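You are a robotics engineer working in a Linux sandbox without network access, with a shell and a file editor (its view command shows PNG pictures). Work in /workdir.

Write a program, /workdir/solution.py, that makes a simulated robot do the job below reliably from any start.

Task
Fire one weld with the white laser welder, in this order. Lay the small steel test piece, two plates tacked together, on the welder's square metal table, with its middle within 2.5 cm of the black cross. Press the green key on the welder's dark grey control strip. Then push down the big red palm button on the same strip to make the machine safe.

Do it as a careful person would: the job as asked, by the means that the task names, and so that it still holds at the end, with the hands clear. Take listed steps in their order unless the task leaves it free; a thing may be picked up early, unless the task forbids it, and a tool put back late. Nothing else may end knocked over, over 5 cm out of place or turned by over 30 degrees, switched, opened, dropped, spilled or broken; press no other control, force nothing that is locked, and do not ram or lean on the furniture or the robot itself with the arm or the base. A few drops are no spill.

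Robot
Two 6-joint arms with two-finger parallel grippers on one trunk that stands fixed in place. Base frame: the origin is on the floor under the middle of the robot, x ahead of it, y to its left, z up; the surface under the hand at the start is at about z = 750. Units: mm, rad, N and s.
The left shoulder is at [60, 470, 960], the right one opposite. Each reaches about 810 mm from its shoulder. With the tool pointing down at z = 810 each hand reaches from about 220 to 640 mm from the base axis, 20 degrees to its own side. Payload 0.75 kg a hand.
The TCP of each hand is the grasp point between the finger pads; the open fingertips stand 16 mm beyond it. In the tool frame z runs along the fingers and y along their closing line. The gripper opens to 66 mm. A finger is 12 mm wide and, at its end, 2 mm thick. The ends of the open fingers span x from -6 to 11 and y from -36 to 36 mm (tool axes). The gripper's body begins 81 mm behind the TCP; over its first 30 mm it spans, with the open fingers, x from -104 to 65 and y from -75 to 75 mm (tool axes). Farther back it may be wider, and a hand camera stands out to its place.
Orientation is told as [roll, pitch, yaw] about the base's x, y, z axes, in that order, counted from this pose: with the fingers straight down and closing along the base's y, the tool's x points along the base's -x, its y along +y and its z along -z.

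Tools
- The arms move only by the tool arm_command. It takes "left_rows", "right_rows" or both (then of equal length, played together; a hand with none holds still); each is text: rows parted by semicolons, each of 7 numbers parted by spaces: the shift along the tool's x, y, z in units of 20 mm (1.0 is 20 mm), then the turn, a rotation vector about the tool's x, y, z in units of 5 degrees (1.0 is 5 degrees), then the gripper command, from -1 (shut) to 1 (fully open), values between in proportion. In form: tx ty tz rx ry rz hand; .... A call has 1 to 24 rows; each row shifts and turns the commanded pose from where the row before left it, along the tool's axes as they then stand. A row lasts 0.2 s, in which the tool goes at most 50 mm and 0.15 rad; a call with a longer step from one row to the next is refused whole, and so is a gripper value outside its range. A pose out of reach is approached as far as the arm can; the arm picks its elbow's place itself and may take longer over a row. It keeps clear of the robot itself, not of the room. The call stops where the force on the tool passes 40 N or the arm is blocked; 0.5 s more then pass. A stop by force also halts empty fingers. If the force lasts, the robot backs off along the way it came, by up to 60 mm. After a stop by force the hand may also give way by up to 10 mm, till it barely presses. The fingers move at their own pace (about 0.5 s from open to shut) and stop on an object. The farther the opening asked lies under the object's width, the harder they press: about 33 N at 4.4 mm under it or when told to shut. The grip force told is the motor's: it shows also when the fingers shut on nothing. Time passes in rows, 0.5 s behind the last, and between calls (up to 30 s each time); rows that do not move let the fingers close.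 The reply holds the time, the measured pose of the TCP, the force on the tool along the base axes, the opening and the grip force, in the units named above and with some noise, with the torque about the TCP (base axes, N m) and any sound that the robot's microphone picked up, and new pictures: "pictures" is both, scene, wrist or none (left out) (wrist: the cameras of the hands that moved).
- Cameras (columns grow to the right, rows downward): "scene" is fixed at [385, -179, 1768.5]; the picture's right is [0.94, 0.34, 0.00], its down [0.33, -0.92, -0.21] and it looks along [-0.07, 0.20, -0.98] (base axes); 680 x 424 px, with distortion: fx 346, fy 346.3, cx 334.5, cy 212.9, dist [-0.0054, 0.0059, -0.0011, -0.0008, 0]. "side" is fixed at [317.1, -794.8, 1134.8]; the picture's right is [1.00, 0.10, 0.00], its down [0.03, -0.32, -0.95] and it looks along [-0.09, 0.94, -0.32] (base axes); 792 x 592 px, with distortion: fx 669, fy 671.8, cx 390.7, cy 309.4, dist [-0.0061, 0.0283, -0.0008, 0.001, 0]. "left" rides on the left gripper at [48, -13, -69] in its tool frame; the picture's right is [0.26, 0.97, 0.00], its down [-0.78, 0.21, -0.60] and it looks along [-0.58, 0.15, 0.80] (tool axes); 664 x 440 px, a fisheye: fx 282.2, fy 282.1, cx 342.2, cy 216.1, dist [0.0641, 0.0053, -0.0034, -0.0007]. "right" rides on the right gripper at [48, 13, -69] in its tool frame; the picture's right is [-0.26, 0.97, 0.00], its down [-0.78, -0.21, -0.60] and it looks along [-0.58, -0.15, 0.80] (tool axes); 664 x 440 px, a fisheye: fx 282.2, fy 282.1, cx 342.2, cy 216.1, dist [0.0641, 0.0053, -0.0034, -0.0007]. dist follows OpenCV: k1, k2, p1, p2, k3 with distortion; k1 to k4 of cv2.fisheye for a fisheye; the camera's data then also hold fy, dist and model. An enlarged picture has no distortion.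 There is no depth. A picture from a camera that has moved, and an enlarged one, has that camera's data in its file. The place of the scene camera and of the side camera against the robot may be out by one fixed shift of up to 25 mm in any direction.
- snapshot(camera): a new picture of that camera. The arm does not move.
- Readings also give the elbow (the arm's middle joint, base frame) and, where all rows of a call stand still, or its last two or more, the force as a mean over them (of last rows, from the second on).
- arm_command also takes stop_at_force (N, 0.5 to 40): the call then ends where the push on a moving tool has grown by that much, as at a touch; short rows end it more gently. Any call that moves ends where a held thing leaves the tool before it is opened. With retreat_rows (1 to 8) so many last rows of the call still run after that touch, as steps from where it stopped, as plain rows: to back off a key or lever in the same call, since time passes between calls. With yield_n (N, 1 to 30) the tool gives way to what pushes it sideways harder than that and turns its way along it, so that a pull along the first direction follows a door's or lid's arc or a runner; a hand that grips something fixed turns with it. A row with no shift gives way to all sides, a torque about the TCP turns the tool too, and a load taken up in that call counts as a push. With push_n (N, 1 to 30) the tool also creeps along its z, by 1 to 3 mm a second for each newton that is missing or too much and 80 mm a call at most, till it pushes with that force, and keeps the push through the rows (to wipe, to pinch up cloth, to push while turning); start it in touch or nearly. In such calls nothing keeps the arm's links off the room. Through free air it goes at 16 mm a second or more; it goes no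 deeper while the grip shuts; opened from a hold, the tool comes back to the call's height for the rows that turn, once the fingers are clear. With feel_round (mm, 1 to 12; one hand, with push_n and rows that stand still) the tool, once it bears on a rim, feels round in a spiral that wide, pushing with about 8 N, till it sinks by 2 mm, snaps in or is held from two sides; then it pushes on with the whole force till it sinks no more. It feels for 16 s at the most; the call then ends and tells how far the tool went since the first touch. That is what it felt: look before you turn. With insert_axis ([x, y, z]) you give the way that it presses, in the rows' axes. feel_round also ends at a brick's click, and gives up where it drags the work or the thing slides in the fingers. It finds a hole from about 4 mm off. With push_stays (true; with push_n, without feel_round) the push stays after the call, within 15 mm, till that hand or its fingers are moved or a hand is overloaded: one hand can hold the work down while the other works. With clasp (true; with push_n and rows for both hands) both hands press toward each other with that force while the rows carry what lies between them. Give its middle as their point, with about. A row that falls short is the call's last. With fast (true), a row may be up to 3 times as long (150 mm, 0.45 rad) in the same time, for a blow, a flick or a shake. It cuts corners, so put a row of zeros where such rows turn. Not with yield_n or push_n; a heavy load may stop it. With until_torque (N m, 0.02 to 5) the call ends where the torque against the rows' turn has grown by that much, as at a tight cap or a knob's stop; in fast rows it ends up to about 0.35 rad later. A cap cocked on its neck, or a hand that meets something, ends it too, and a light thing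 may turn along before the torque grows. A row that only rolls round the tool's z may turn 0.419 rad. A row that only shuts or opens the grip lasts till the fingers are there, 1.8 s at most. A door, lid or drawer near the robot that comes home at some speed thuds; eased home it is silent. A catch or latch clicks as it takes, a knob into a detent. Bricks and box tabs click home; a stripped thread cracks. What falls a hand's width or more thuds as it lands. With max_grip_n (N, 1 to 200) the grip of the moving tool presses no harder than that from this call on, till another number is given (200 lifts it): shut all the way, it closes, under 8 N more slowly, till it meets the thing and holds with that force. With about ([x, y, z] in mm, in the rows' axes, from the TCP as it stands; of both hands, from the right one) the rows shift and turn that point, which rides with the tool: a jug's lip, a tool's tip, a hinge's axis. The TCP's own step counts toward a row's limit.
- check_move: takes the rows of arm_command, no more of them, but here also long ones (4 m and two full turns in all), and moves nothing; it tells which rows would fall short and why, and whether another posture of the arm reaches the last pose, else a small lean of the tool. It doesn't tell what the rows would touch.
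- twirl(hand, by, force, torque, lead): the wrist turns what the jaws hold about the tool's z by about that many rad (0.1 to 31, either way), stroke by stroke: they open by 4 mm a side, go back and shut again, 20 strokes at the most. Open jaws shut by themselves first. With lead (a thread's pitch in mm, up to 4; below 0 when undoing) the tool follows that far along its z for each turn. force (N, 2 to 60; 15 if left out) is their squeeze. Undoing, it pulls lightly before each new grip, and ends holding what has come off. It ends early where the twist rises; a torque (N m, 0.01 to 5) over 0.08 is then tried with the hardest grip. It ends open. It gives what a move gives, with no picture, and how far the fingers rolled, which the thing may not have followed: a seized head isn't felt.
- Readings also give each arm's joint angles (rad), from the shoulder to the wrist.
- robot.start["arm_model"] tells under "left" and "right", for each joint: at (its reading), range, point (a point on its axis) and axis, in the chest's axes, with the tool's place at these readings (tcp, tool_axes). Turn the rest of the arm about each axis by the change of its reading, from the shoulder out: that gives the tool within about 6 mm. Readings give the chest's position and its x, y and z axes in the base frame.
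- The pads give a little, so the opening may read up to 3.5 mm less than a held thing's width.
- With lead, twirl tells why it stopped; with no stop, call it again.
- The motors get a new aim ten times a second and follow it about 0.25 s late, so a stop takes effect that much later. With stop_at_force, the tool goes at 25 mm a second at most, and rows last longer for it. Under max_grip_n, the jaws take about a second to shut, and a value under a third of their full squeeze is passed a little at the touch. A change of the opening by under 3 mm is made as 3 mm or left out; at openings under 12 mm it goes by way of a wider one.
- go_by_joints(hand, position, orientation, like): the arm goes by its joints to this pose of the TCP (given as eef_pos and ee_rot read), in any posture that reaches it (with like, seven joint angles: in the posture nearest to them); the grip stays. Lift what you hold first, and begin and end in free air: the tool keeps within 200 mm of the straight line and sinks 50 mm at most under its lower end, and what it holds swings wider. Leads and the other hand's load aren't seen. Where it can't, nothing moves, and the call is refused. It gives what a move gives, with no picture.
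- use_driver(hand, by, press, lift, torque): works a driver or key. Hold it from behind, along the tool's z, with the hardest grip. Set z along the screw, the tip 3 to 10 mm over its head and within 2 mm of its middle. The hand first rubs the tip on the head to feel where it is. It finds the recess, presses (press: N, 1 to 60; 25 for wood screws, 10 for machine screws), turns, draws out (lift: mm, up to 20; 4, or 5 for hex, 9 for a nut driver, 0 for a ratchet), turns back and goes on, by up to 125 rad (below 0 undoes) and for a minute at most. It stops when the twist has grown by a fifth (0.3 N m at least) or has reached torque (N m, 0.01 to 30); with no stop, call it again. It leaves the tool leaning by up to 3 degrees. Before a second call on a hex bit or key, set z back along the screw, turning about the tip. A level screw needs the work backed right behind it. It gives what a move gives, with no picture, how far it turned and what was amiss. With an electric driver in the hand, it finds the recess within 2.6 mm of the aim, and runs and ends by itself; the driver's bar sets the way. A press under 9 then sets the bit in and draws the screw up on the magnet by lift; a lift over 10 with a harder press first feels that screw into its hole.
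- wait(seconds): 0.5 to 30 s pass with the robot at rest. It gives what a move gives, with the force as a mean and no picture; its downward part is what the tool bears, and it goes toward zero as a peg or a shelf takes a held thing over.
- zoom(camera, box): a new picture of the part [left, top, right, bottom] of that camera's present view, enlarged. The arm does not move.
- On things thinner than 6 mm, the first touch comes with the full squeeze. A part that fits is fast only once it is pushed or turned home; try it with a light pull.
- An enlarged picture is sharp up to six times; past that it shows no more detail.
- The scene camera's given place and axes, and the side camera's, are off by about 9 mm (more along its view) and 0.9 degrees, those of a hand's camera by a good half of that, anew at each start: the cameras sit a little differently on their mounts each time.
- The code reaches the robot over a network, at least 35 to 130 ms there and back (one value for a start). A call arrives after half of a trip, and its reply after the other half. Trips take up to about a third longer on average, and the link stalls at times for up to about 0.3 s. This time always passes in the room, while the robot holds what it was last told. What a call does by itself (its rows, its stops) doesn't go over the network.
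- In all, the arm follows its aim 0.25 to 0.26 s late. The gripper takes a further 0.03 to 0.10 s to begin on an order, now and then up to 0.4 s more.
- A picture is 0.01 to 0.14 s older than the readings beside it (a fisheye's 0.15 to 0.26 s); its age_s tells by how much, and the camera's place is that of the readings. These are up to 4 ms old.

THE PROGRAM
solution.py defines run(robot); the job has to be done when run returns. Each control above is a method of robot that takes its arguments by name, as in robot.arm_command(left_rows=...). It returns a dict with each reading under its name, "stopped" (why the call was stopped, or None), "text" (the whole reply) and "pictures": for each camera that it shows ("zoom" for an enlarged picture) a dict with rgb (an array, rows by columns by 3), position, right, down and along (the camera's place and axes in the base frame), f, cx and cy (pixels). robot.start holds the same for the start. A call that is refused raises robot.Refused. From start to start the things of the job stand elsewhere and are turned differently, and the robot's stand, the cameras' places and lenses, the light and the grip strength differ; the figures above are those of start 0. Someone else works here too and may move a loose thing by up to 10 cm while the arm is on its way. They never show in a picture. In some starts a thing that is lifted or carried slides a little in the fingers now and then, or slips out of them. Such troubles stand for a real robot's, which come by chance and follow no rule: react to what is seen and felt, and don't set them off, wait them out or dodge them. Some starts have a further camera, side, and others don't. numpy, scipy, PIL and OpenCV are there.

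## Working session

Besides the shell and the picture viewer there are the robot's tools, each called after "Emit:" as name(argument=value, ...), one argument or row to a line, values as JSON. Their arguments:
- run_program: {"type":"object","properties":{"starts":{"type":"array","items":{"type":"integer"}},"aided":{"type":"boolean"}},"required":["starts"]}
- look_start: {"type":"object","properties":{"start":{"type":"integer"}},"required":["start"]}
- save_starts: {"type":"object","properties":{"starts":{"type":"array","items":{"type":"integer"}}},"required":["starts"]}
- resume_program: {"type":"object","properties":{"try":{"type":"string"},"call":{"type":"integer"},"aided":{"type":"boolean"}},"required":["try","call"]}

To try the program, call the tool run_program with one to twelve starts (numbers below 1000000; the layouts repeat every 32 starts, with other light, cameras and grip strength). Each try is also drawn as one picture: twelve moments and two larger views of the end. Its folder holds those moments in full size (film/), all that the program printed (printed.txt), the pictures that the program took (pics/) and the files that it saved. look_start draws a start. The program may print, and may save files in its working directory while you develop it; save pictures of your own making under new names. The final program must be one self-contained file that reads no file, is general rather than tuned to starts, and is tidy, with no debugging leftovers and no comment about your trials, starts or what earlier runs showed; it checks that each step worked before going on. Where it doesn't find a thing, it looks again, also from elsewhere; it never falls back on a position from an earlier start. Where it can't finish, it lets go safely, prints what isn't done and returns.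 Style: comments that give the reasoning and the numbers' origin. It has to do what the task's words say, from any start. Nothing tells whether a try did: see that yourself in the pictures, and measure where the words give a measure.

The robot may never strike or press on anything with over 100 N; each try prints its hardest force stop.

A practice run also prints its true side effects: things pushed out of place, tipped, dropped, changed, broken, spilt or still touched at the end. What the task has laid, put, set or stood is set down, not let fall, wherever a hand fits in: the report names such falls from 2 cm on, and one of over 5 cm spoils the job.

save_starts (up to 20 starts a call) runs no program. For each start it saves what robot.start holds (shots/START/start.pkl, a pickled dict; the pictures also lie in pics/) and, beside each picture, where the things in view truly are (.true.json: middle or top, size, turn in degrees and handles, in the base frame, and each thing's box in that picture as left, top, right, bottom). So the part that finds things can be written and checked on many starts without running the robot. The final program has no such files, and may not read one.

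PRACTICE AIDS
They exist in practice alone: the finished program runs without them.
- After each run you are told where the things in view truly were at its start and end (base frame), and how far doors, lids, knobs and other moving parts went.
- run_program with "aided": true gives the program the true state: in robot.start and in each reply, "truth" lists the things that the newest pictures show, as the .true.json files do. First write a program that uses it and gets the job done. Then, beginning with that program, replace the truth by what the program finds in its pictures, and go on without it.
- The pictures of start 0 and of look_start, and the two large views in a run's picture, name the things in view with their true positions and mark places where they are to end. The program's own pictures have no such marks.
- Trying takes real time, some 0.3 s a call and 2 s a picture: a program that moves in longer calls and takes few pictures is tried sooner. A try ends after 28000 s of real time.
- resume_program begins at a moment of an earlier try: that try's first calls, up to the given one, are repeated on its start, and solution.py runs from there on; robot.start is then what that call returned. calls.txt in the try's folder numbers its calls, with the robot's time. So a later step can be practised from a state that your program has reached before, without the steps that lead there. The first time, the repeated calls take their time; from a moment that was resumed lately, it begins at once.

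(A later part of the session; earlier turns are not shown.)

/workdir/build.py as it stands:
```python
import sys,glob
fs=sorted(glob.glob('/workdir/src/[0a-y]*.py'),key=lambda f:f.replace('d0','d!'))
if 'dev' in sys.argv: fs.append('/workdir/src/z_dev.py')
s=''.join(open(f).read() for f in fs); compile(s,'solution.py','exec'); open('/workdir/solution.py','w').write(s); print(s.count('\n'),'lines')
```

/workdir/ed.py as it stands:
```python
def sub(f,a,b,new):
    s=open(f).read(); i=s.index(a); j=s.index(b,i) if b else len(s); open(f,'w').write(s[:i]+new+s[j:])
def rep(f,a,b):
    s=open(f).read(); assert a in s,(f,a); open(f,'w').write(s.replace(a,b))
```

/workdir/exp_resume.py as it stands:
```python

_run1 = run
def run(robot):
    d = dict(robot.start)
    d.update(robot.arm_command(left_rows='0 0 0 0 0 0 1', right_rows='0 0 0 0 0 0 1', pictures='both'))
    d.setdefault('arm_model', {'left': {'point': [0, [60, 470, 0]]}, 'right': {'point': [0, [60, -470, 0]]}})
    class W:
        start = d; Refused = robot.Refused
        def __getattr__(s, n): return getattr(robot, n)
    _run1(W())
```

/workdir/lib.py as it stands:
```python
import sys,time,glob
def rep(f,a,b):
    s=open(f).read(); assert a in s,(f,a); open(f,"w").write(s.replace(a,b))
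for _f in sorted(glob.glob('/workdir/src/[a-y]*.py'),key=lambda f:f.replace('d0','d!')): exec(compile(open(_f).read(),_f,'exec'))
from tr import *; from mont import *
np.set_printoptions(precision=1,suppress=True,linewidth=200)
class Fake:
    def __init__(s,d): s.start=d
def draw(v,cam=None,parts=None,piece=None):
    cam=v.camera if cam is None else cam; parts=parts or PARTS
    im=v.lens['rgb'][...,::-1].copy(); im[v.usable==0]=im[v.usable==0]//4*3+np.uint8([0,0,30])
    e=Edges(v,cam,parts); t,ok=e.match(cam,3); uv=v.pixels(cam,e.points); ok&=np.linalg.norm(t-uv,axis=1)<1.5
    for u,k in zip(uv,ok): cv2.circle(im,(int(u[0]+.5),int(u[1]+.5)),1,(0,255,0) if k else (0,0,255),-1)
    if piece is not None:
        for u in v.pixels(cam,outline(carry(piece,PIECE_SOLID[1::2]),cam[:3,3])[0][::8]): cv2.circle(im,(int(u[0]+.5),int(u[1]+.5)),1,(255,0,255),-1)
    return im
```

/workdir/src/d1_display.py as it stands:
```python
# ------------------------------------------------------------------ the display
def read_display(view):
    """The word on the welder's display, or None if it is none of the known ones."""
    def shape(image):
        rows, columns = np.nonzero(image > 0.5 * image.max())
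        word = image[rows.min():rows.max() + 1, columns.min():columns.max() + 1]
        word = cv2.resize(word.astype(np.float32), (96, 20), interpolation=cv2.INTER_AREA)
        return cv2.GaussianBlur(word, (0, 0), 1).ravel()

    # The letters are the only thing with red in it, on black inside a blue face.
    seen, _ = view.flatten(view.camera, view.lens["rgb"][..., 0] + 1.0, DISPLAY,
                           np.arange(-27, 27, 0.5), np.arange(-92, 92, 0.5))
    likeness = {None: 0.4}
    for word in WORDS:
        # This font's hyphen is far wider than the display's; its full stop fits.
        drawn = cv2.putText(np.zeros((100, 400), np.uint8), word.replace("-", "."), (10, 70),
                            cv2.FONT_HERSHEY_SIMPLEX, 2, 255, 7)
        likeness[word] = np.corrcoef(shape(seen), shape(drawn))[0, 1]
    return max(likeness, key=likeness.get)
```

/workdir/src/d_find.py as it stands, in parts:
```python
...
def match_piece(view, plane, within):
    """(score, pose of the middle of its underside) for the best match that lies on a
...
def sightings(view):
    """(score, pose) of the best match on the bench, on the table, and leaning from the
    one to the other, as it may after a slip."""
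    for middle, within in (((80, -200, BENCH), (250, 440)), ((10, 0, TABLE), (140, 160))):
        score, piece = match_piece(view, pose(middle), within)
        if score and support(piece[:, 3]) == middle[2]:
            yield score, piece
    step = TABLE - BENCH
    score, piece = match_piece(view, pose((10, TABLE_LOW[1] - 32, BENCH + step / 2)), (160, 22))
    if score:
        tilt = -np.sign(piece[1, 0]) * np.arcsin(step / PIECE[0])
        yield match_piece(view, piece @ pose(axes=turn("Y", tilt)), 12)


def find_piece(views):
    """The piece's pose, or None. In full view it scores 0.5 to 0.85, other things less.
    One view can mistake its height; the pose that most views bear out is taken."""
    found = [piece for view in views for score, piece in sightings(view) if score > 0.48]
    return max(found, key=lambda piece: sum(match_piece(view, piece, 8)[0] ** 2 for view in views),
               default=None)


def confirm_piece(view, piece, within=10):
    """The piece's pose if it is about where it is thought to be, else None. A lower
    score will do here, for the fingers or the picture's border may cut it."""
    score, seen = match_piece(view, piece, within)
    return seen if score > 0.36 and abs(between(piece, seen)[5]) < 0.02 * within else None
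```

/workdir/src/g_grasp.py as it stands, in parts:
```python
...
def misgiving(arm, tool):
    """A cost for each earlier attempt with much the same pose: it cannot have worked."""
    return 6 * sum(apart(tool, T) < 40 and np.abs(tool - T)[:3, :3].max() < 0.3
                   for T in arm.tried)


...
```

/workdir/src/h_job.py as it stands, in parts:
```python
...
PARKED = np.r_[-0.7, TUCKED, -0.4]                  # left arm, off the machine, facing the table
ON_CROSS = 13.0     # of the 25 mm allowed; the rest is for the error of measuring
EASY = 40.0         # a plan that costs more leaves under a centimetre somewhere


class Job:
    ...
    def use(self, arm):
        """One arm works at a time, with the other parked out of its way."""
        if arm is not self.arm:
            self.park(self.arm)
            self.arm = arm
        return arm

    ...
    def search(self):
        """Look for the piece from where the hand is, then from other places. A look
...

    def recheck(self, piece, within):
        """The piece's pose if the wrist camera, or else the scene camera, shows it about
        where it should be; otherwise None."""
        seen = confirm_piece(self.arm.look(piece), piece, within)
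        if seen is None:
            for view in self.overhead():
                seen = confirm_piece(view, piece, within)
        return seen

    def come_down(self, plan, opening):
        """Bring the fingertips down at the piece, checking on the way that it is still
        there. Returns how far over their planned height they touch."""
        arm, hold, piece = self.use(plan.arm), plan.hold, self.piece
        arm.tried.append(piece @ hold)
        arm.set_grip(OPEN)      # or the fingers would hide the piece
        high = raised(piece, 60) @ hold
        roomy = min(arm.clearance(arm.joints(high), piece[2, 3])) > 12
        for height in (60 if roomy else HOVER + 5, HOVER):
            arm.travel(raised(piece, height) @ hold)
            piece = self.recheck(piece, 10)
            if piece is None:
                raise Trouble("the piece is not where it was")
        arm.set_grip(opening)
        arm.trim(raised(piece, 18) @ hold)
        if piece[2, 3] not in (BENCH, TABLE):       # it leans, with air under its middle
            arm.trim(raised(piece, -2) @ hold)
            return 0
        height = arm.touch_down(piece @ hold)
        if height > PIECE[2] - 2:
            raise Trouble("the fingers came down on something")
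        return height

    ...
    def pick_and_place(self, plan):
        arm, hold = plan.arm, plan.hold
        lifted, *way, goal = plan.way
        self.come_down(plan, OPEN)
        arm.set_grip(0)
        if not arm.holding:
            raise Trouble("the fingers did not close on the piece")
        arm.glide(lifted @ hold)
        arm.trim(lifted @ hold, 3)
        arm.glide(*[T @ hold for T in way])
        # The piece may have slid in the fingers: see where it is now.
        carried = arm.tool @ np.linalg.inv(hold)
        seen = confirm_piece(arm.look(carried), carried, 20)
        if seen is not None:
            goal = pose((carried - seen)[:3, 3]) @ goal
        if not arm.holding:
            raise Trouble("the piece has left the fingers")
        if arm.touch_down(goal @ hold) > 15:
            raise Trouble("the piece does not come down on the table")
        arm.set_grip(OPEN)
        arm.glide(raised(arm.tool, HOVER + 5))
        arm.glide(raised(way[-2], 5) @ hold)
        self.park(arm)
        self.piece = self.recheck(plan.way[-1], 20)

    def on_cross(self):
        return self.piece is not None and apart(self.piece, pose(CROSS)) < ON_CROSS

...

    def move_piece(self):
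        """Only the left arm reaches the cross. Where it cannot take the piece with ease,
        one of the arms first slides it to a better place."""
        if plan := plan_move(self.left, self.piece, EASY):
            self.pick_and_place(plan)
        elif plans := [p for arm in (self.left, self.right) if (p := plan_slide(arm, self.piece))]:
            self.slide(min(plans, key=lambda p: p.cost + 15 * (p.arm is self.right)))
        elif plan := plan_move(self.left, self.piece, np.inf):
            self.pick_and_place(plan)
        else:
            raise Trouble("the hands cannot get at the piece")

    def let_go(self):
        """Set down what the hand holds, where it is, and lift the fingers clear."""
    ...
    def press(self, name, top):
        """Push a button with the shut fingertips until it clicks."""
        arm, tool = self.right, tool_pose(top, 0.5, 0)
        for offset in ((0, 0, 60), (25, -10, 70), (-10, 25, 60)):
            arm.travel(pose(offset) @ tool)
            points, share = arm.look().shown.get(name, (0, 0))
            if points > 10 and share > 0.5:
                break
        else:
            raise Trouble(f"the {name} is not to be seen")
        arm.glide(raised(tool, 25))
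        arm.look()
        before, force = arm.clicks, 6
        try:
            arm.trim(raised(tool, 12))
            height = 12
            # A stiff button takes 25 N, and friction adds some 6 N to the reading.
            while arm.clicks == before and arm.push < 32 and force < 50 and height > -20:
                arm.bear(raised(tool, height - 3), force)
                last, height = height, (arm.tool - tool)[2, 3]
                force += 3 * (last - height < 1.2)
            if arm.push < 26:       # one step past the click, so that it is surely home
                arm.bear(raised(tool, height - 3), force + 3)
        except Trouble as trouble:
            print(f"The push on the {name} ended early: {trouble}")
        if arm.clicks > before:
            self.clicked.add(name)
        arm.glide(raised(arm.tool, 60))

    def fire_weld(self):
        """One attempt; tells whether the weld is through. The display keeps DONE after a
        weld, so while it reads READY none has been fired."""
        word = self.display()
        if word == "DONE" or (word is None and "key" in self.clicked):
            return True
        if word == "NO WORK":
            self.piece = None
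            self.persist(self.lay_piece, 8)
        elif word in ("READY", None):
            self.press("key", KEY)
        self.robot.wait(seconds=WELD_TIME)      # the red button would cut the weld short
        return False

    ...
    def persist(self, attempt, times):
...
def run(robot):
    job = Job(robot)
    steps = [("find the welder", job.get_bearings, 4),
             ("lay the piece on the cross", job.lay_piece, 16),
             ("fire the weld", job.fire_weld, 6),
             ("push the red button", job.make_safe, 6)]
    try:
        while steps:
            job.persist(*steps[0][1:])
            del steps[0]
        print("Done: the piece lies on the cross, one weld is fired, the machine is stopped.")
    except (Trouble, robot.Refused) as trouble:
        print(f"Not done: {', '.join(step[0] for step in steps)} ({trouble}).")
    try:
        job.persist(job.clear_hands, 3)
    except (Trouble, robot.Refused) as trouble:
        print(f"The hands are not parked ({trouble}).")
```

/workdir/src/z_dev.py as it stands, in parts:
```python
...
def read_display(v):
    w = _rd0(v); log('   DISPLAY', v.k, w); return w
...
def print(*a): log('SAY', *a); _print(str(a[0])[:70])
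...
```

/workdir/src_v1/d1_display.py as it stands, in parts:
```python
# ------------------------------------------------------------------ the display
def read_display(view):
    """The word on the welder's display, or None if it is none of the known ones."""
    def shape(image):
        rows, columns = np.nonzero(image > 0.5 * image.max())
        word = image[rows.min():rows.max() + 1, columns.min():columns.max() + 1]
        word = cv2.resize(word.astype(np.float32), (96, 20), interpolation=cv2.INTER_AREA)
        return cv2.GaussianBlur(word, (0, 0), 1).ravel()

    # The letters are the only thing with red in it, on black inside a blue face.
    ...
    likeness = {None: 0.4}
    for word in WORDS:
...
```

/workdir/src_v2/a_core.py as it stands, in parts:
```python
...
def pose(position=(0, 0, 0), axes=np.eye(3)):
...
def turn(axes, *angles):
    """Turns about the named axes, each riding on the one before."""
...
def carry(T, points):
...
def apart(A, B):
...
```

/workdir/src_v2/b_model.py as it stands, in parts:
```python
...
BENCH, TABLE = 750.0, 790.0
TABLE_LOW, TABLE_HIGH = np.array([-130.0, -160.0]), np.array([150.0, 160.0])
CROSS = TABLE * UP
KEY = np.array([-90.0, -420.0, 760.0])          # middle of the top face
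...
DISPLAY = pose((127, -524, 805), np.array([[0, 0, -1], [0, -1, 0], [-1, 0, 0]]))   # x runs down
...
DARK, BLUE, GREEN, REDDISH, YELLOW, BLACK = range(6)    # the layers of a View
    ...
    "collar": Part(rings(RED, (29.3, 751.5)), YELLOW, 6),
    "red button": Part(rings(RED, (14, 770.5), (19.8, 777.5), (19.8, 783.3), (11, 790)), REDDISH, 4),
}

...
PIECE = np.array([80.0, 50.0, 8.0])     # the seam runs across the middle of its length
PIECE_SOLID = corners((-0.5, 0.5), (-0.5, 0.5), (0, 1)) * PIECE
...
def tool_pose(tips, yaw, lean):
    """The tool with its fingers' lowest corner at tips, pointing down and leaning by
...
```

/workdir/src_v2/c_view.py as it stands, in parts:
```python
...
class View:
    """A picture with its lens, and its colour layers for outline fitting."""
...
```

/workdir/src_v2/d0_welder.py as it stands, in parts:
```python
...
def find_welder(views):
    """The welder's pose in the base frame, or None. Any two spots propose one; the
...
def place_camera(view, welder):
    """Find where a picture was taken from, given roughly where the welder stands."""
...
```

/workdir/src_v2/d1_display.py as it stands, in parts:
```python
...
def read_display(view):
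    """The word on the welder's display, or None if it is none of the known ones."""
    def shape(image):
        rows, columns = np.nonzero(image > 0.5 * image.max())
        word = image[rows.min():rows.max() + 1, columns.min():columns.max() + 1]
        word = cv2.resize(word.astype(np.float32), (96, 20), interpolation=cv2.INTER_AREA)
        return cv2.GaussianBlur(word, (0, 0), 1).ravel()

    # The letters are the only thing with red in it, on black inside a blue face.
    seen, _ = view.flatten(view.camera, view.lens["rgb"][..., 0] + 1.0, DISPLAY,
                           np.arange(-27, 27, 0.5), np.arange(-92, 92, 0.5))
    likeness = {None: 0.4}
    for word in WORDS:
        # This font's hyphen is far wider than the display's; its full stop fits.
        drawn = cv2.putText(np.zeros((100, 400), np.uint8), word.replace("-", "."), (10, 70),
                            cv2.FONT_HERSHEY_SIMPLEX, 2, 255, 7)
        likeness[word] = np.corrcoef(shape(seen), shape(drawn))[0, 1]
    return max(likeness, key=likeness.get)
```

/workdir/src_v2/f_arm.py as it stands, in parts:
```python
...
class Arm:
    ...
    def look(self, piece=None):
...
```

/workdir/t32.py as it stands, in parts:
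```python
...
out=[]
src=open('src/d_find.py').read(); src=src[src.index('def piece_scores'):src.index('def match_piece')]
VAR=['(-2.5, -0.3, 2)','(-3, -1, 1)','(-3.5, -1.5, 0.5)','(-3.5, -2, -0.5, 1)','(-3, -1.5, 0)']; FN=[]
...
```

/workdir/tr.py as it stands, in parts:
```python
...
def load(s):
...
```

```bash
cd /workdir && cp -r src src_v3 && python3 - <<'EOF'
from ed import *
sub('src/d_find.py','    step = TABLE - BENCH\n','\n\ndef find_piece','''    # Leaning, it lies on the table's edge, at the slope that takes it down to the bench.
    sine = (TABLE - BENCH) / PIECE[0]
    for _ in range(3):
        slope = pose((10, TABLE_LOW[1], TABLE), turn("X", np.arcsin(sine))) @ pose((0, -30, 0))
        score, piece = match_piece(view, slope, (160, 25))
        if score < 0.3:
            return
        sine = min(sine * (TABLE - BENCH) / (TABLE - carry(piece, PIECE_SOLID)[:, 2].min()), 0.9)
    yield score, piece
''')
EOF
cat > t35.py <<'EOF'
from lib import *
import pickle
for r in sys.argv[1:]:
    r,*ks=r.split(':')
    V=pickle.load(open(f'runs/{r}/views.pkl','rb'))
    for k,(lens,cam,us,pc,st) in enumerate(V[:int(ks[0]) if ks else 14]):
        v=View(lens); v.usable=us; v.camera=cam
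        S=[(s,p) for s,p in sightings(v) if s>.4]
        if S: print(r,k,'scene' if st is None else st[0],*['| %.2f %s h%.0f t%.0f'%(s,carry(p,(0,0,4)),np.degrees(np.arctan2(p[1,0],p[0,0]))%180,np.degrees(np.arccos(p[2,2]))) for s,p in S])
EOF
export OMP_NUM_THREADS=1; python3 t35.py 027_start7:16 026_start18:6 023_start18:12
```

```text
027_start7 3 scene | 0.68 [ -89.1 -193.1  754. ] h137 t0 | 0.72 [ -84.2 -196.1  775.3] h137 t28
027_start7 4 left | 0.52 [ -84.  -195.7  775.4] h137 t28
027_start7 5 scene | 0.42 [-149.  -193.9  754. ] h135 t0
027_start7 6 left | 0.52 [ -84.  -195.7  775.4] h137 t28
027_start7 7 scene | 0.42 [-148.9 -194.   754. ] h135 t0
027_start7 8 left | 0.54 [ -76. -193.  754.] h126 t0 | 0.49 [ -84.  -196.2  775.2] h136 t28
027_start7 9 scene | 0.68 [ -89.1 -193.1  754. ] h137 t0 | 0.71 [ -84.2 -196.1  775.3] h137 t28
027_start7 10 left | 0.57 [ -83.9 -195.8  775.4] h136 t28
027_start7 12 left | 0.55 [ -83.6 -195.6  775.4] h137 t28
027_start7 14 left | 0.55 [ -75.9 -193.4  754. ] h126 t0 | 0.51 [ -82.4 -195.5  775.5] h136 t28
027_start7 15 scene | 0.68 [ -89.1 -193.1  754. ] h136 t0 | 0.71 [ -84.2 -196.1  775.3] h137 t28
023_start18 0 right | 0.66 [-107.  -241.8  754. ] h89 t0
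023_start18 2 left | 0.84 [-107.6 -242.   754. ] h90 t0
023_start18 3 scene | 0.53 [-107.6 -241.3  754. ] h89 t0
023_start18 4 left | 0.80 [-107. -242.  754.] h89 t0
023_start18 5 left | 0.82 [-107.6 -242.   754. ] h88 t0
023_start18 8 left | 0.44 [ -75.  -191.1  754. ] h86 t0 | 0.69 [ -80.4 -195.9  773.6] h90 t30
023_start18 10 left | 0.53 [ -78.6 -195.7  773.7] h90 t30
023_start18 11 scene | 0.41 [ -81.  -193.1  774.8] h86 t31
```

```bash
cd /workdir && cat > t36.py <<'EOF'
from lib import *
import pickle
n=0;top=[]
for r in sorted(sum([glob.glob(f'runs/{a}*') for a in sys.argv[1:]],[])):
    try: V=pickle.load(open(f'{r}/views.pkl','rb'))
    except OSError: continue
    for k,(lens,cam,us,pc,st) in enumerate(V[:14]):
        if cam is None: continue
        v=View(lens); v.usable=us; v.camera=cam; n+=1
        S=list(sightings(v)); lean=[(s,p) for s,p in S if p[2,2]<.999]; flat=max([s for s,p in S if p[2,2]>=.999]+[0])
        if lean and lean[0][0]>.42: top.append((round(lean[0][0],2),round(flat,2),r[5:],k,'scene' if st is None else st[0],lean[0][1][:3,3].round()))
print(n); [print(*t) for t in sorted(top,key=lambda t:-t[0])[:14]]
EOF
export OMP_NUM_THREADS=1; (python3 t36.py 021 022 > o0.txt &  python3 t36.py 015 016 017 018 019 > o1.txt; wait); cat o0.txt o1.txt; python3 build.py dev && cat exp_resume.py >> solution.py
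```

```text
194
0.7 0.78 022_start27 3 scene [ -71. -198.  770.]
0.69 0.82 022_start27 2 left [ -68. -202.  769.]
0.67 0.77 022_start17 2 left [  52. -209.  767.]
0.62 0.72 022_start17 3 scene [  49. -209.  768.]
0.54 0.7 022_start17 4 left [  56. -206.  768.]
0.53 0.79 022_start27 4 left [ -67. -198.  770.]
0.43 0.84 021_start29 4 left [ -69. -197.  765.]
0.43 0.71 022_start17 5 left [  58. -205.  768.]
209
1399 lines
```

Emit:
resume_program(
  try="023_start7",
  call=24,
  aided=true,
)

```text
start 7: the program ran to its end; ended at 199 s after 69 calls; force stops 0; side effects: none; picture: runs/028_start7/film.png
truly, at the start (base frame, mm): tacked steel coupon middle [456.0, 132.0, 754.0], turned -90.0 degrees; laser welder table top [470.0, 350.0, 790.0], turned -90.0 degrees; laser welder weld key middle [380.0, -70.0, 756.0], slid to -0.0 (shut 0.0, open 4.0); laser welder emergency stop middle [380.0, -350.0, 774.0], slid to 0.0 (shut 0.0, open 8.0); laser welder main switch middle [380.0, 50.0, 761.0], turned to 90.0 degrees (shut 0.0, open 90.0)
truly, at the end (base frame, mm): tacked steel coupon middle [471.0, 348.0, 794.0], turned -44.0 degrees; laser welder table top [470.0, 350.0, 790.0], turned -90.0 degrees; laser welder weld key middle [380.0, -70.0, 756.0], slid to -0.0 (shut 0.0, open 4.0); laser welder emergency stop middle [380.0, -350.0, 766.0], slid to 8.0 (shut 0.0, open 8.0); scanner turntable power switch middle [337.0, -642.0, 742.0], turned to -0.0 degrees (shut 0.0, open 50.0); laser welder main switch middle [380.0, 50.0, 761.0], turned to 90.0 degrees (shut 0.0, open 90.0); scanner turntable platter middle [470.0, -730.0, 782.0], turned to 0.0 degrees (shut 0.0, open 360.0)
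truly, parts that move: laser welder weld key slides from 0 (shut) to 4 (open) mm: -0 at the start, -0 to 4 on the way, -0 at the end; laser welder emergency stop slides from 0 (shut) to 8 (open) mm: 0 at the start, 0 to 8 on the way, 8 at the end; laser welder main switch turns from 0 (shut) to 90 (open) degrees: 90 at the start, 90 to 90 on the way, 90 at the end; scanner turntable power switch turns from 0 (shut) to 50 (open) degrees: -0 at the start, -0 to -0 on the way, -0 at the end; scanner turntable platter turns from 0 (shut) to 360 (open) degrees: 0 at the start, 0 to 0 on the way, 0 at the end
Done: the piece lies on the cross, one weld is fired, the machine is s
```

```bash
cd /workdir && tail -2 runs/024_start18/calls.txt; python3 st.py 026 028
```

```text
68 154.0 s arm_command
69 155.1 s arm_command
026:18 T 2.4 | share 0.68@10 bad unc jump 6@10 | F 26@49 bear<press 1.04 | (1,1) (3,-2) RDDE
028:7 T 0.4 | share 0.67@2 bad 7 unc 5 jump 17@4 | F 20@47 follow<travel 1.34 | (3,-0) (2,1) RDDE
```

Emit:
resume_program(
  try="024_start18",
  call=69,
  aided=true,
)

```text
start 18: the program ran to its end; ended at 240 s after 41 calls; force stops 0; side effects: none; picture: runs/029_start18/film.png
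truly, at the start (base frame, mm): tacked steel coupon middle [413.0, 108.0, 754.0], turned -90.0 degrees; laser welder table top [520.0, 350.0, 790.0], turned -90.0 degrees; laser welder weld key middle [430.0, -70.0, 756.0], slid to -0.0 (shut 0.0, open 4.0); laser welder emergency stop middle [430.0, -350.0, 774.0], slid to 0.0 (shut 0.0, open 8.0); laser welder main switch middle [430.0, 50.0, 761.0], turned to 90.0 degrees (shut 0.0, open 90.0)
truly, at the end (base frame, mm): tacked steel coupon middle [520.0, 352.0, 794.0], turned 115.0 degrees; laser welder table top [520.0, 350.0, 790.0], turned -90.0 degrees; laser welder weld key middle [430.0, -70.0, 756.0], slid to -0.0 (shut 0.0, open 4.0); laser welder emergency stop middle [430.0, -350.0, 766.0], slid to 8.0 (shut 0.0, open 8.0); scanner turntable power switch middle [387.0, -642.0, 742.0], turned to -0.0 degrees (shut 0.0, open 50.0); laser welder main switch middle [430.0, 50.0, 761.0], turned to 90.0 degrees (shut 0.0, open 90.0); scanner turntable platter middle [520.0, -730.0, 782.0], turned to 0.0 degrees (shut 0.0, open 360.0)
truly, parts that move: laser welder weld key slides from 0 (shut) to 4 (open) mm: -0 at the start, -0 to 4 on the way, -0 at the end; laser welder emergency stop slides from 0 (shut) to 8 (open) mm: 0 at the start, 0 to 8 on the way, 8 at the end; laser welder main switch turns from 0 (shut) to 90 (open) degrees: 90 at the start, 90 to 90 on the way, 90 at the end; scanner turntable power switch turns from 0 (shut) to 50 (open) degrees: -0 at the start, -0 to -0 on the way, -0 at the end; scanner turntable platter turns from 0 (shut) to 360 (open) degrees: 0 at the start, 0 to 0 on the way, 0 at the end
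Done: the piece lies on the cross, one weld is fired, the machine is s
```

```bash
cd /workdir && grep "DISPLAY\|PIECE\|SAY" runs/029_start18/log.txt | cut -c1-120
```

```text
   PIECE (([  1.5,   1.7, 790. ]), 113.2)
   DISPLAY 4 READY
   DISPLAY 7 DONE
   DISPLAY 8 DONE
   DISPLAY 11 E-STOP
SAY Done: the piece lies on the cross, one weld is fired, the machine is stopped.
```

```bash
cd /workdir && python3 - <<'EOF'
from ed import *
rep('src/b_model.py','''(19.8, 783.3), (11, 790)), REDDISH, 4),''','''(19.8, 783.3), (11, 790)),
                       REDDISH, 4),''')
EOF
python3 build.py dev
```

```text
1400 lines
```

Emit:
run_program(
  starts=[323,328],
  aided=true,
)

```text
start 323: the program ran to its end; ended at 200 s after 93 calls; force stops 0; side effects: none; picture: runs/030_start323/film.png
truly, at the start (base frame, mm): tacked steel coupon middle [452.0, 20.0, 754.0], turned -90.0 degrees; laser welder table top [420.0, 400.0, 790.0], turned -90.0 degrees; laser welder weld key middle [330.0, -20.0, 756.0], slid to -0.0 (shut 0.0, open 4.0); laser welder emergency stop middle [330.0, -300.0, 774.0], slid to 0.0 (shut 0.0, open 8.0); laser welder main switch middle [330.0, 100.0, 761.0], turned to 90.0 degrees (shut 0.0, open 90.0)
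truly, at the end (base frame, mm): tacked steel coupon middle [425.0, 403.0, 794.0], turned -48.0 degrees; laser welder table top [420.0, 400.0, 790.0], turned -90.0 degrees; laser welder weld key middle [330.0, -20.0, 756.0], slid to -0.0 (shut 0.0, open 4.0); laser welder emergency stop middle [330.0, -300.0, 766.0], slid to 8.0 (shut 0.0, open 8.0); laser welder main switch middle [330.0, 100.0, 761.0], turned to 90.0 degrees (shut 0.0, open 90.0); scanner turntable power switch middle [287.0, -592.0, 742.0], turned to -0.0 degrees (shut 0.0, open 50.0)
truly, parts that move: laser welder weld key slides from 0 (shut) to 4 (open) mm: -0 at the start, -0 to 4 on the way, -0 at the end; laser welder emergency stop slides from 0 (shut) to 8 (open) mm: 0 at the start, 0 to 8 on the way, 8 at the end; laser welder main switch turns from 0 (shut) to 90 (open) degrees: 90 at the start, 90 to 90 on the way, 90 at the end; scanner turntable power switch turns from 0 (shut) to 50 (open) degrees: -0 at the start, -0 to -0 on the way, -0 at the end; scanner turntable platter turns from 0 (shut) to 360 (open) degrees: 0 at the start, 0 to 0 on the way, 0 at the end
Trying again: the piece is not where it was
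Trying again: stopped in row 11 (left hand): the held thing left the t
Done: the piece lies on the cross, one weld is fired, the machine is s

start 328: the program ran to its end; ended at 155 s after 77 calls; force stops 0; side effects: none; picture: runs/030_start328/film.png
truly, at the start (base frame, mm): tacked steel coupon middle [458.0, 42.0, 754.0], turned -90.0 degrees; laser welder table top [420.0, 350.0, 790.0], turned -90.0 degrees; laser welder weld key middle [330.0, -70.0, 756.0], slid to -0.0 (shut 0.0, open 4.0); laser welder emergency stop middle [330.0, -350.0, 774.0], slid to 0.0 (shut 0.0, open 8.0); laser welder main switch middle [330.0, 50.0, 761.0], turned to 90.0 degrees (shut 0.0, open 90.0)
truly, at the end (base frame, mm): tacked steel coupon middle [426.0, 351.0, 794.0], turned -60.0 degrees; laser welder table top [420.0, 350.0, 790.0], turned -90.0 degrees; laser welder weld key middle [330.0, -70.0, 756.0], slid to -0.0 (shut 0.0, open 4.0); laser welder emergency stop middle [330.0, -350.0, 766.0], slid to 8.0 (shut 0.0, open 8.0); laser welder main switch middle [330.0, 50.0, 761.0], turned to 90.0 degrees (shut 0.0, open 90.0); scanner turntable power switch middle [287.0, -642.0, 742.0], turned to -0.0 degrees (shut 0.0, open 50.0)
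truly, parts that move: laser welder weld key slides from 0 (shut) to 4 (open) mm: -0 at the start, -0 to 4 on the way, -0 at the end; laser welder emergency stop slides from 0 (shut) to 8 (open) mm: 0 at the start, 0 to 8 on the way, 8 at the end; laser welder main switch turns from 0 (shut) to 90 (open) degrees: 90 at the start, 90 to 90 on the way, 90 at the end; scanner turntable power switch turns from 0 (shut) to 50 (open) degrees: -0 at the start, -0 to -0 on the way, -0 at the end; scanner turntable platter turns from 0 (shut) to 360 (open) degrees: 0 at the start, 0 to 0 on the way, 0 at the end
Done: the piece lies on the cross, one weld is fired, the machine is s
```

```bash
cd /workdir && for r in 030_start323 030_start328; do echo == $r; grep "TRUTH\|SAY\|PIECE\|PLAN\|UNCONF\|TOUCH\|held thing" runs/$r/log.txt | sed "s/\[('weld.*//; s/  */ /g" | uniq | cut -c1-110 | head -28; done
```

```text
== 030_start323
 TRUTH [ 32. -380. 754.] -90.0 
 PIECE (([ 31.6, -379.6, 750. ]), 90.7)
 PLAN left cost 13.2 lean -24.0 z [ 0. -0.4 -0.9] off 0.0 spin 30.0 via [-60. 0.] el 1.23 [24. 41.]
 TRUTH [ 32. -380. 754.] -90.0 
 TRUTH [ -17. -462. 754.] -87.0 
 UNCONFIRMED 5
 TRUTH [ -17. -462. 754.] -87.0 
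 UNCONFIRMED 6
SAY Trying again: the piece is not where it was
 TRUTH [ -17. -462. 754.] -87.0 
 PIECE (([ -17. , -461.6, 750. ]), 93.4)
 PLAN left cost 8.1 lean -24.0 z [ 0. -0.4 -0.9] off 0.0 spin 30.0 via [0. 0.] el 1.04 [46. 12.]
 TRUTH [ -17. -462. 754.] -87.0 
 TOUCH 1.6 miss [ 0.9 -1.3] [ 0.4 0.4 -0.1]
27 t 72.5 l follow<glide tips [ -20.8 -369.5 797.6] lead [ 847 -467 711 -312 -56 728] F [-1.7, 0.8, 0.2] w 0.0
SAY Trying again: stopped in row 11 (left hand): the held thing left the tool; the commanded pose is now the m
 TRUTH [ -20. -395. 754.] -79.0 
 PIECE (([ -21.5, -395. , 750. ]), 101.6)
 PLAN left cost 7.4 lean -36.0 z [ 0.1 -0.6 -0.8] off 0.0 spin 30.0 via [0. 0.] el 1.63 [31. 18.]
 TRUTH [ -20. -395. 754.] -79.0 
 TOUCH 1.0 miss [ 2. -0.8] [ 0.1 0.7 -0.3]
 TRUTH [ -2. 1. 816.] -48.0 
 TOUCH 4.7 miss [2.7 0.3] [0.6 0.3 0.3]
 TRUTH [ 5. 3. 794.] -48.0 
SAY Done: the piece lies on the cross, one weld is fired, the machine is stopped.
== 030_start328
 TRUTH [ 38. -308. 754.] -90.0 
 PIECE (([ 38. , -307.6, 750. ]), 90.5)
 PLAN left cost 18.8 lean -24.0 z [ 0. -0.4 -0.9] off 0.0 spin 30.0 via [-60. 0.] el 1.29 [22. 57.]
 TRUTH [ 38. -308. 754.] -90.0 
 TOUCH 2.0 miss [ 0.9 -0.6] [ 0.2 0.1 -0. ]
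 TRUTH [ -2. 1. 814.] -60.0 
 TOUCH 6.9 miss [ 0.8 -0.4] [ 0.2 0.3 -0.1]
 TRUTH [ 6. 1. 794.] -60.0 
SAY Done: the piece lies on the cross, one weld is fired, the machine is stopped.
```

```bash
cd /workdir && ls runs/025_start323/pics | grep png | tr '\n' ' '; python3 - <<'EOF'
import cv2,glob,numpy as np
fs=[f for f in sorted(glob.glob('/workdir/runs/025_start323/pics/*.png')) if 'left' in f][:12]
ims=[]
for f in fs:
    im=cv2.resize(cv2.imread(f),(400,265)); cv2.putText(im,f.split('/')[-1],(5,18),0,.55,(0,255,255),2); ims.append(im)
while len(ims)%3: ims.append(ims[0]*0)
cv2.imwrite('/workdir/v/m323.png',np.vstack([np.hstack(ims[i:i+3]) for i in range(0,len(ims),3)]))
EOF
```

```text
000_left.png 000_right.png 000_scene.png 000_side.png 004_right.png 008_left.png 011_left.png 031_left.png 032_scene.png 036_left.png 039_left.png 053_left.png 054_scene.png 057_left.png 058_scene.png 061_left.png 063_left.png 064_scene.png 065_left.png 066_scene.png 069_left.png 071_left.png 085_left.png 100_left.png 103_right.png 106_right.png 108_right.png 123_right.png 124_right.png 126_right.png 128_right.png 140_right.png 
```

View /workdir/v/m323.png

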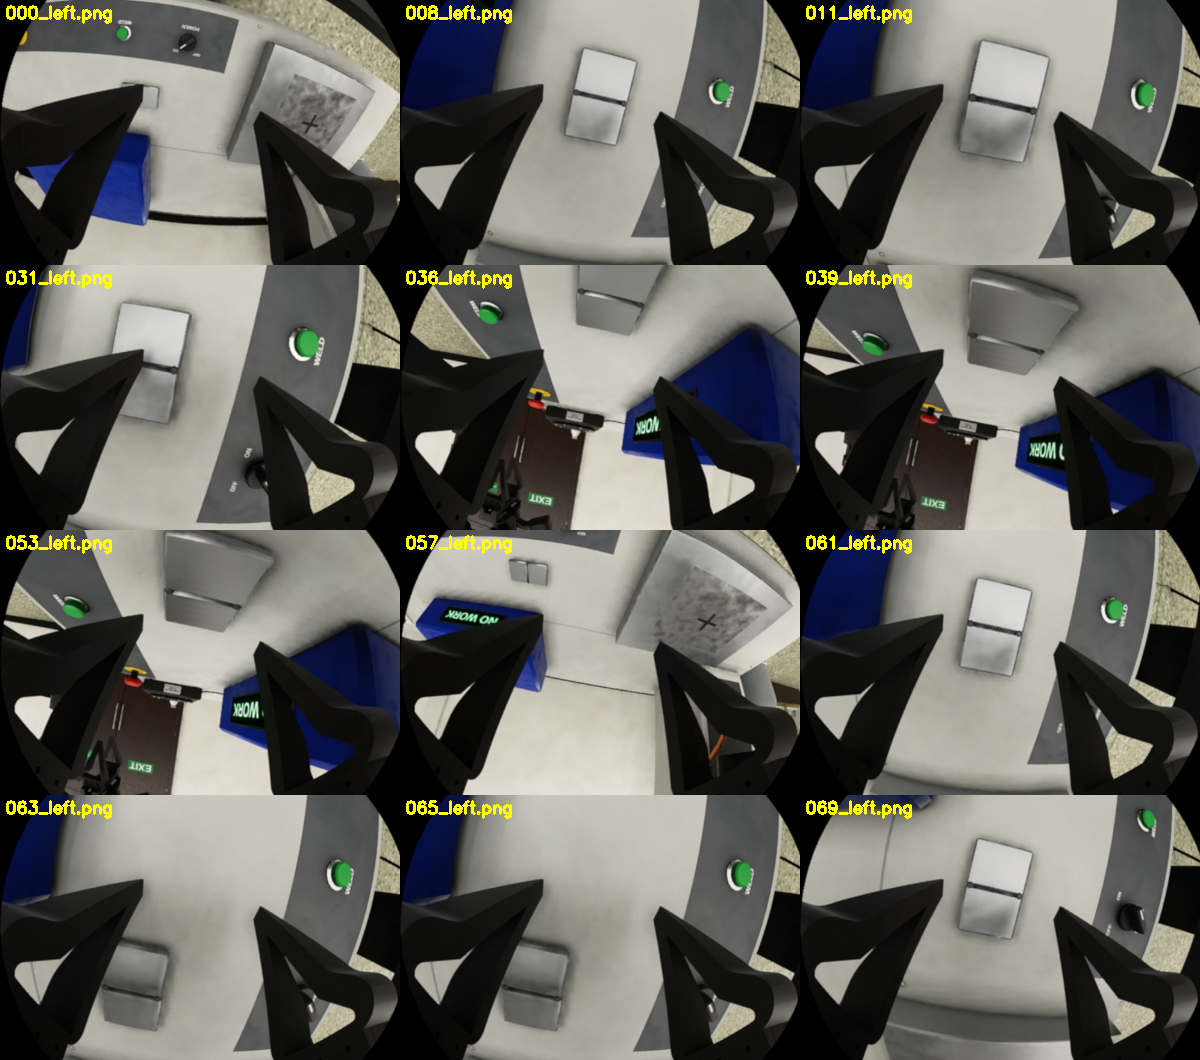

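```bash
cd /workdir && python3 - <<'EOF'
from ed import *
f='src/h_job.py'
rep(f,'''ON_CROSS = 13.0     # of the 25 mm allowed; the rest is for the error of measuring
''','''ON_CROSS = 13.0     # of the 25 mm allowed; the rest is for the error of measuring
STILL_ON = 20.0     # wider, so that a second measurement does not undo the first
''')
rep(f,'''    def recheck(self, piece, within):
        """The piece's pose if the wrist camera, or else the scene camera, shows it about
        where it should be; otherwise None."""
        seen = confirm_piece(self.arm.look(piece), piece, within)
''','''    def recheck(self, arm, piece, within):
        """The piece's pose if the arm's camera, or else the scene camera, shows it about
        where it should be; otherwise None."""
        seen = confirm_piece(arm.look(piece), piece, within)
''')
rep(f,'self.recheck(piece, 10)','self.recheck(arm, piece, 10)')
rep(f,'self.recheck(plan.way[-1], 20)','self.recheck(arm, plan.way[-1], 20)')
sub(f,'    def on_cross(self):','    def move_piece','''    def on_cross(self, within):
        return self.piece is not None and apart(self.piece, pose(CROSS)) < within

    def lay_piece(self, within=ON_CROSS):
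        """One attempt; tells whether the piece is seen on the cross, with the hand away."""
        if self.piece is None:
            self.let_go()
            self.search()
        if not self.on_cross(within):
            self.move_piece()
        return self.on_cross(within)

    def keep_piece(self):
        """The same after a new look, for someone may have moved it since it was laid."""
        if self.on_cross(STILL_ON):
            self.piece = self.recheck(self.left, self.piece, 10)
        return self.lay_piece(STILL_ON)

''')
rep(f,'arm, tool = self.right, tool_pose(top, 0.5, 0)','arm, tool = self.use(self.right), tool_pose(top, 0.5, 0)')
rep(f,'''        elif word in ("READY", None):
            self.press("key", KEY)
''','''        elif word in ("READY", None):
            self.persist(self.keep_piece, 8)
            self.press("key", KEY)
''')
rep(f,'''             ("push the red button", job.make_safe, 6)]''','''             ("push the red button", job.make_safe, 6),
             ("see that the piece is still on the cross", job.keep_piece, 8)]''')
rep('src/g_grasp.py','''    """A cost for each earlier attempt with much the same pose: it cannot have worked."""
    return 6 * sum(''','''    """A cost for each earlier attempt with much the same pose. It is small, since one
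    failure may be chance."""
    return 4 * sum(''')
EOF
python3 build.py dev
cat > t37.py <<'EOF'
from lib import *
import pickle,traceback
d=pickle.load(open('shots/0/start.pkl','rb'))
for name in ('scene','left'):
  for label,rgb in (('black',0),('white',255),('noise',None),('real','r')):
    p=dict(d['pictures'][name])
    if rgb!='r': p['rgb']=np.full_like(p['rgb'],rgb) if rgb is not None else np.random.randint(0,255,p['rgb'].shape).astype(np.uint8)
    for wl,w in (('near',pose((470,350,0))),('away',pose((470,35000,0))),('above',pose((470,350,3000)))):
        v=View(p); out=[]
        def disp():
            v.camera=np.linalg.inv(w)@v.given; return read_display(v)
        for fn in (lambda:find_welder([v]) is not None,lambda:place_camera(v,w),disp,lambda:find_piece([v]) is not None,lambda:confirm_piece(v,pose(CROSS))):
            try: out.append(fn())
            except Exception as e: out.append('EXC '+repr(e)[:60])
        print(name,label,wl,out)
EOF
OMP_NUM_THREADS=1 python3 t37.py 2>&1 | cut -c1-200
```

```text
1410 lines
numpy/lib/_function_base_impl.py:3065: RuntimeWarning: invalid value encountered in divide
  c /= stddev[:, None]
numpy/lib/_function_base_impl.py:3066: RuntimeWarning: invalid value encountered in divide
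  c /= stddev[None, :]
scene black near [False, np.False_, None, False, None]
scene black away [False, np.False_, "EXC ValueError('zero-size array to reduction operation minimum w", False, None]
scene black above [False, np.False_, "EXC ValueError('zero-size array to reduction operation minimum w", False, None]
scene white near [False, np.False_, None, False, None]
scene white away [False, np.False_, "EXC ValueError('zero-size array to reduction operation minimum w", False, None]
scene white above [False, np.False_, "EXC ValueError('zero-size array to reduction operation minimum w", False, None]
scene noise near [True, np.True_, None, False, None]
scene noise away [True, np.False_, "EXC ValueError('zero-size array to reduction operation minimum w", False, None]
scene noise above [True, np.False_, "EXC ValueError('zero-size array to reduction operation minimum w", False, None]
scene real near [True, np.True_, None, True, None]
scene real away [True, np.False_, "EXC ValueError('zero-size array to reduction operation minimum w", False, None]
scene real above [True, np.False_, "EXC ValueError('zero-size array to reduction operation minimum w", False, None]
left black near [False, np.False_, None, False, None]
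left black away [False, np.False_, "EXC ValueError('zero-size array to reduction operation minimum w", False, None]
left black above [False, np.False_, "EXC ValueError('zero-size array to reduction operation minimum w", False, None]
left white near [False, np.False_, None, False, None]
left white away [False, np.False_, "EXC ValueError('zero-size array to reduction operation minimum w", False, None]
left white above [False, np.False_, "EXC ValueError('zero-size array to reduction operation minimum w", False, None]
left noise near [False, np.True_, None, False, None]
left noise away [False, np.False_, "EXC ValueError('zero-size array to reduction operation minimum w", False, None]
left noise above [False, np.False_, "EXC ValueError('zero-size array to reduction operation minimum w", False, None]
left real near [False, np.True_, None, True, None]
left real away [False, np.False_, "EXC ValueError('zero-size array to reduction operation minimum w", False, None]
left real above [False, np.False_, "EXC ValueError('zero-size array to reduction operation minimum w", False, None]
```

```bash
cd /workdir && python3 - <<'EOF'
from ed import *
rep('src/d1_display.py','''view.lens["rgb"][..., 0] + 1.0, DISPLAY,
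                           np.arange(-27, 27, 0.5), np.arange(-92, 92, 0.5))
''','''view.lens["rgb"][..., 0].astype(float), DISPLAY,
                           np.arange(-27, 27, 0.5), np.arange(-92, 92, 0.5))
    if np.ptp(seen) == 0:       # out of the picture
        return None
''')
EOF
OMP_NUM_THREADS=1 python3 t37.py 2>&1 | grep -c "EXC\|Warn"; python3 build.py dev
```

```text
0
1412 lines
```

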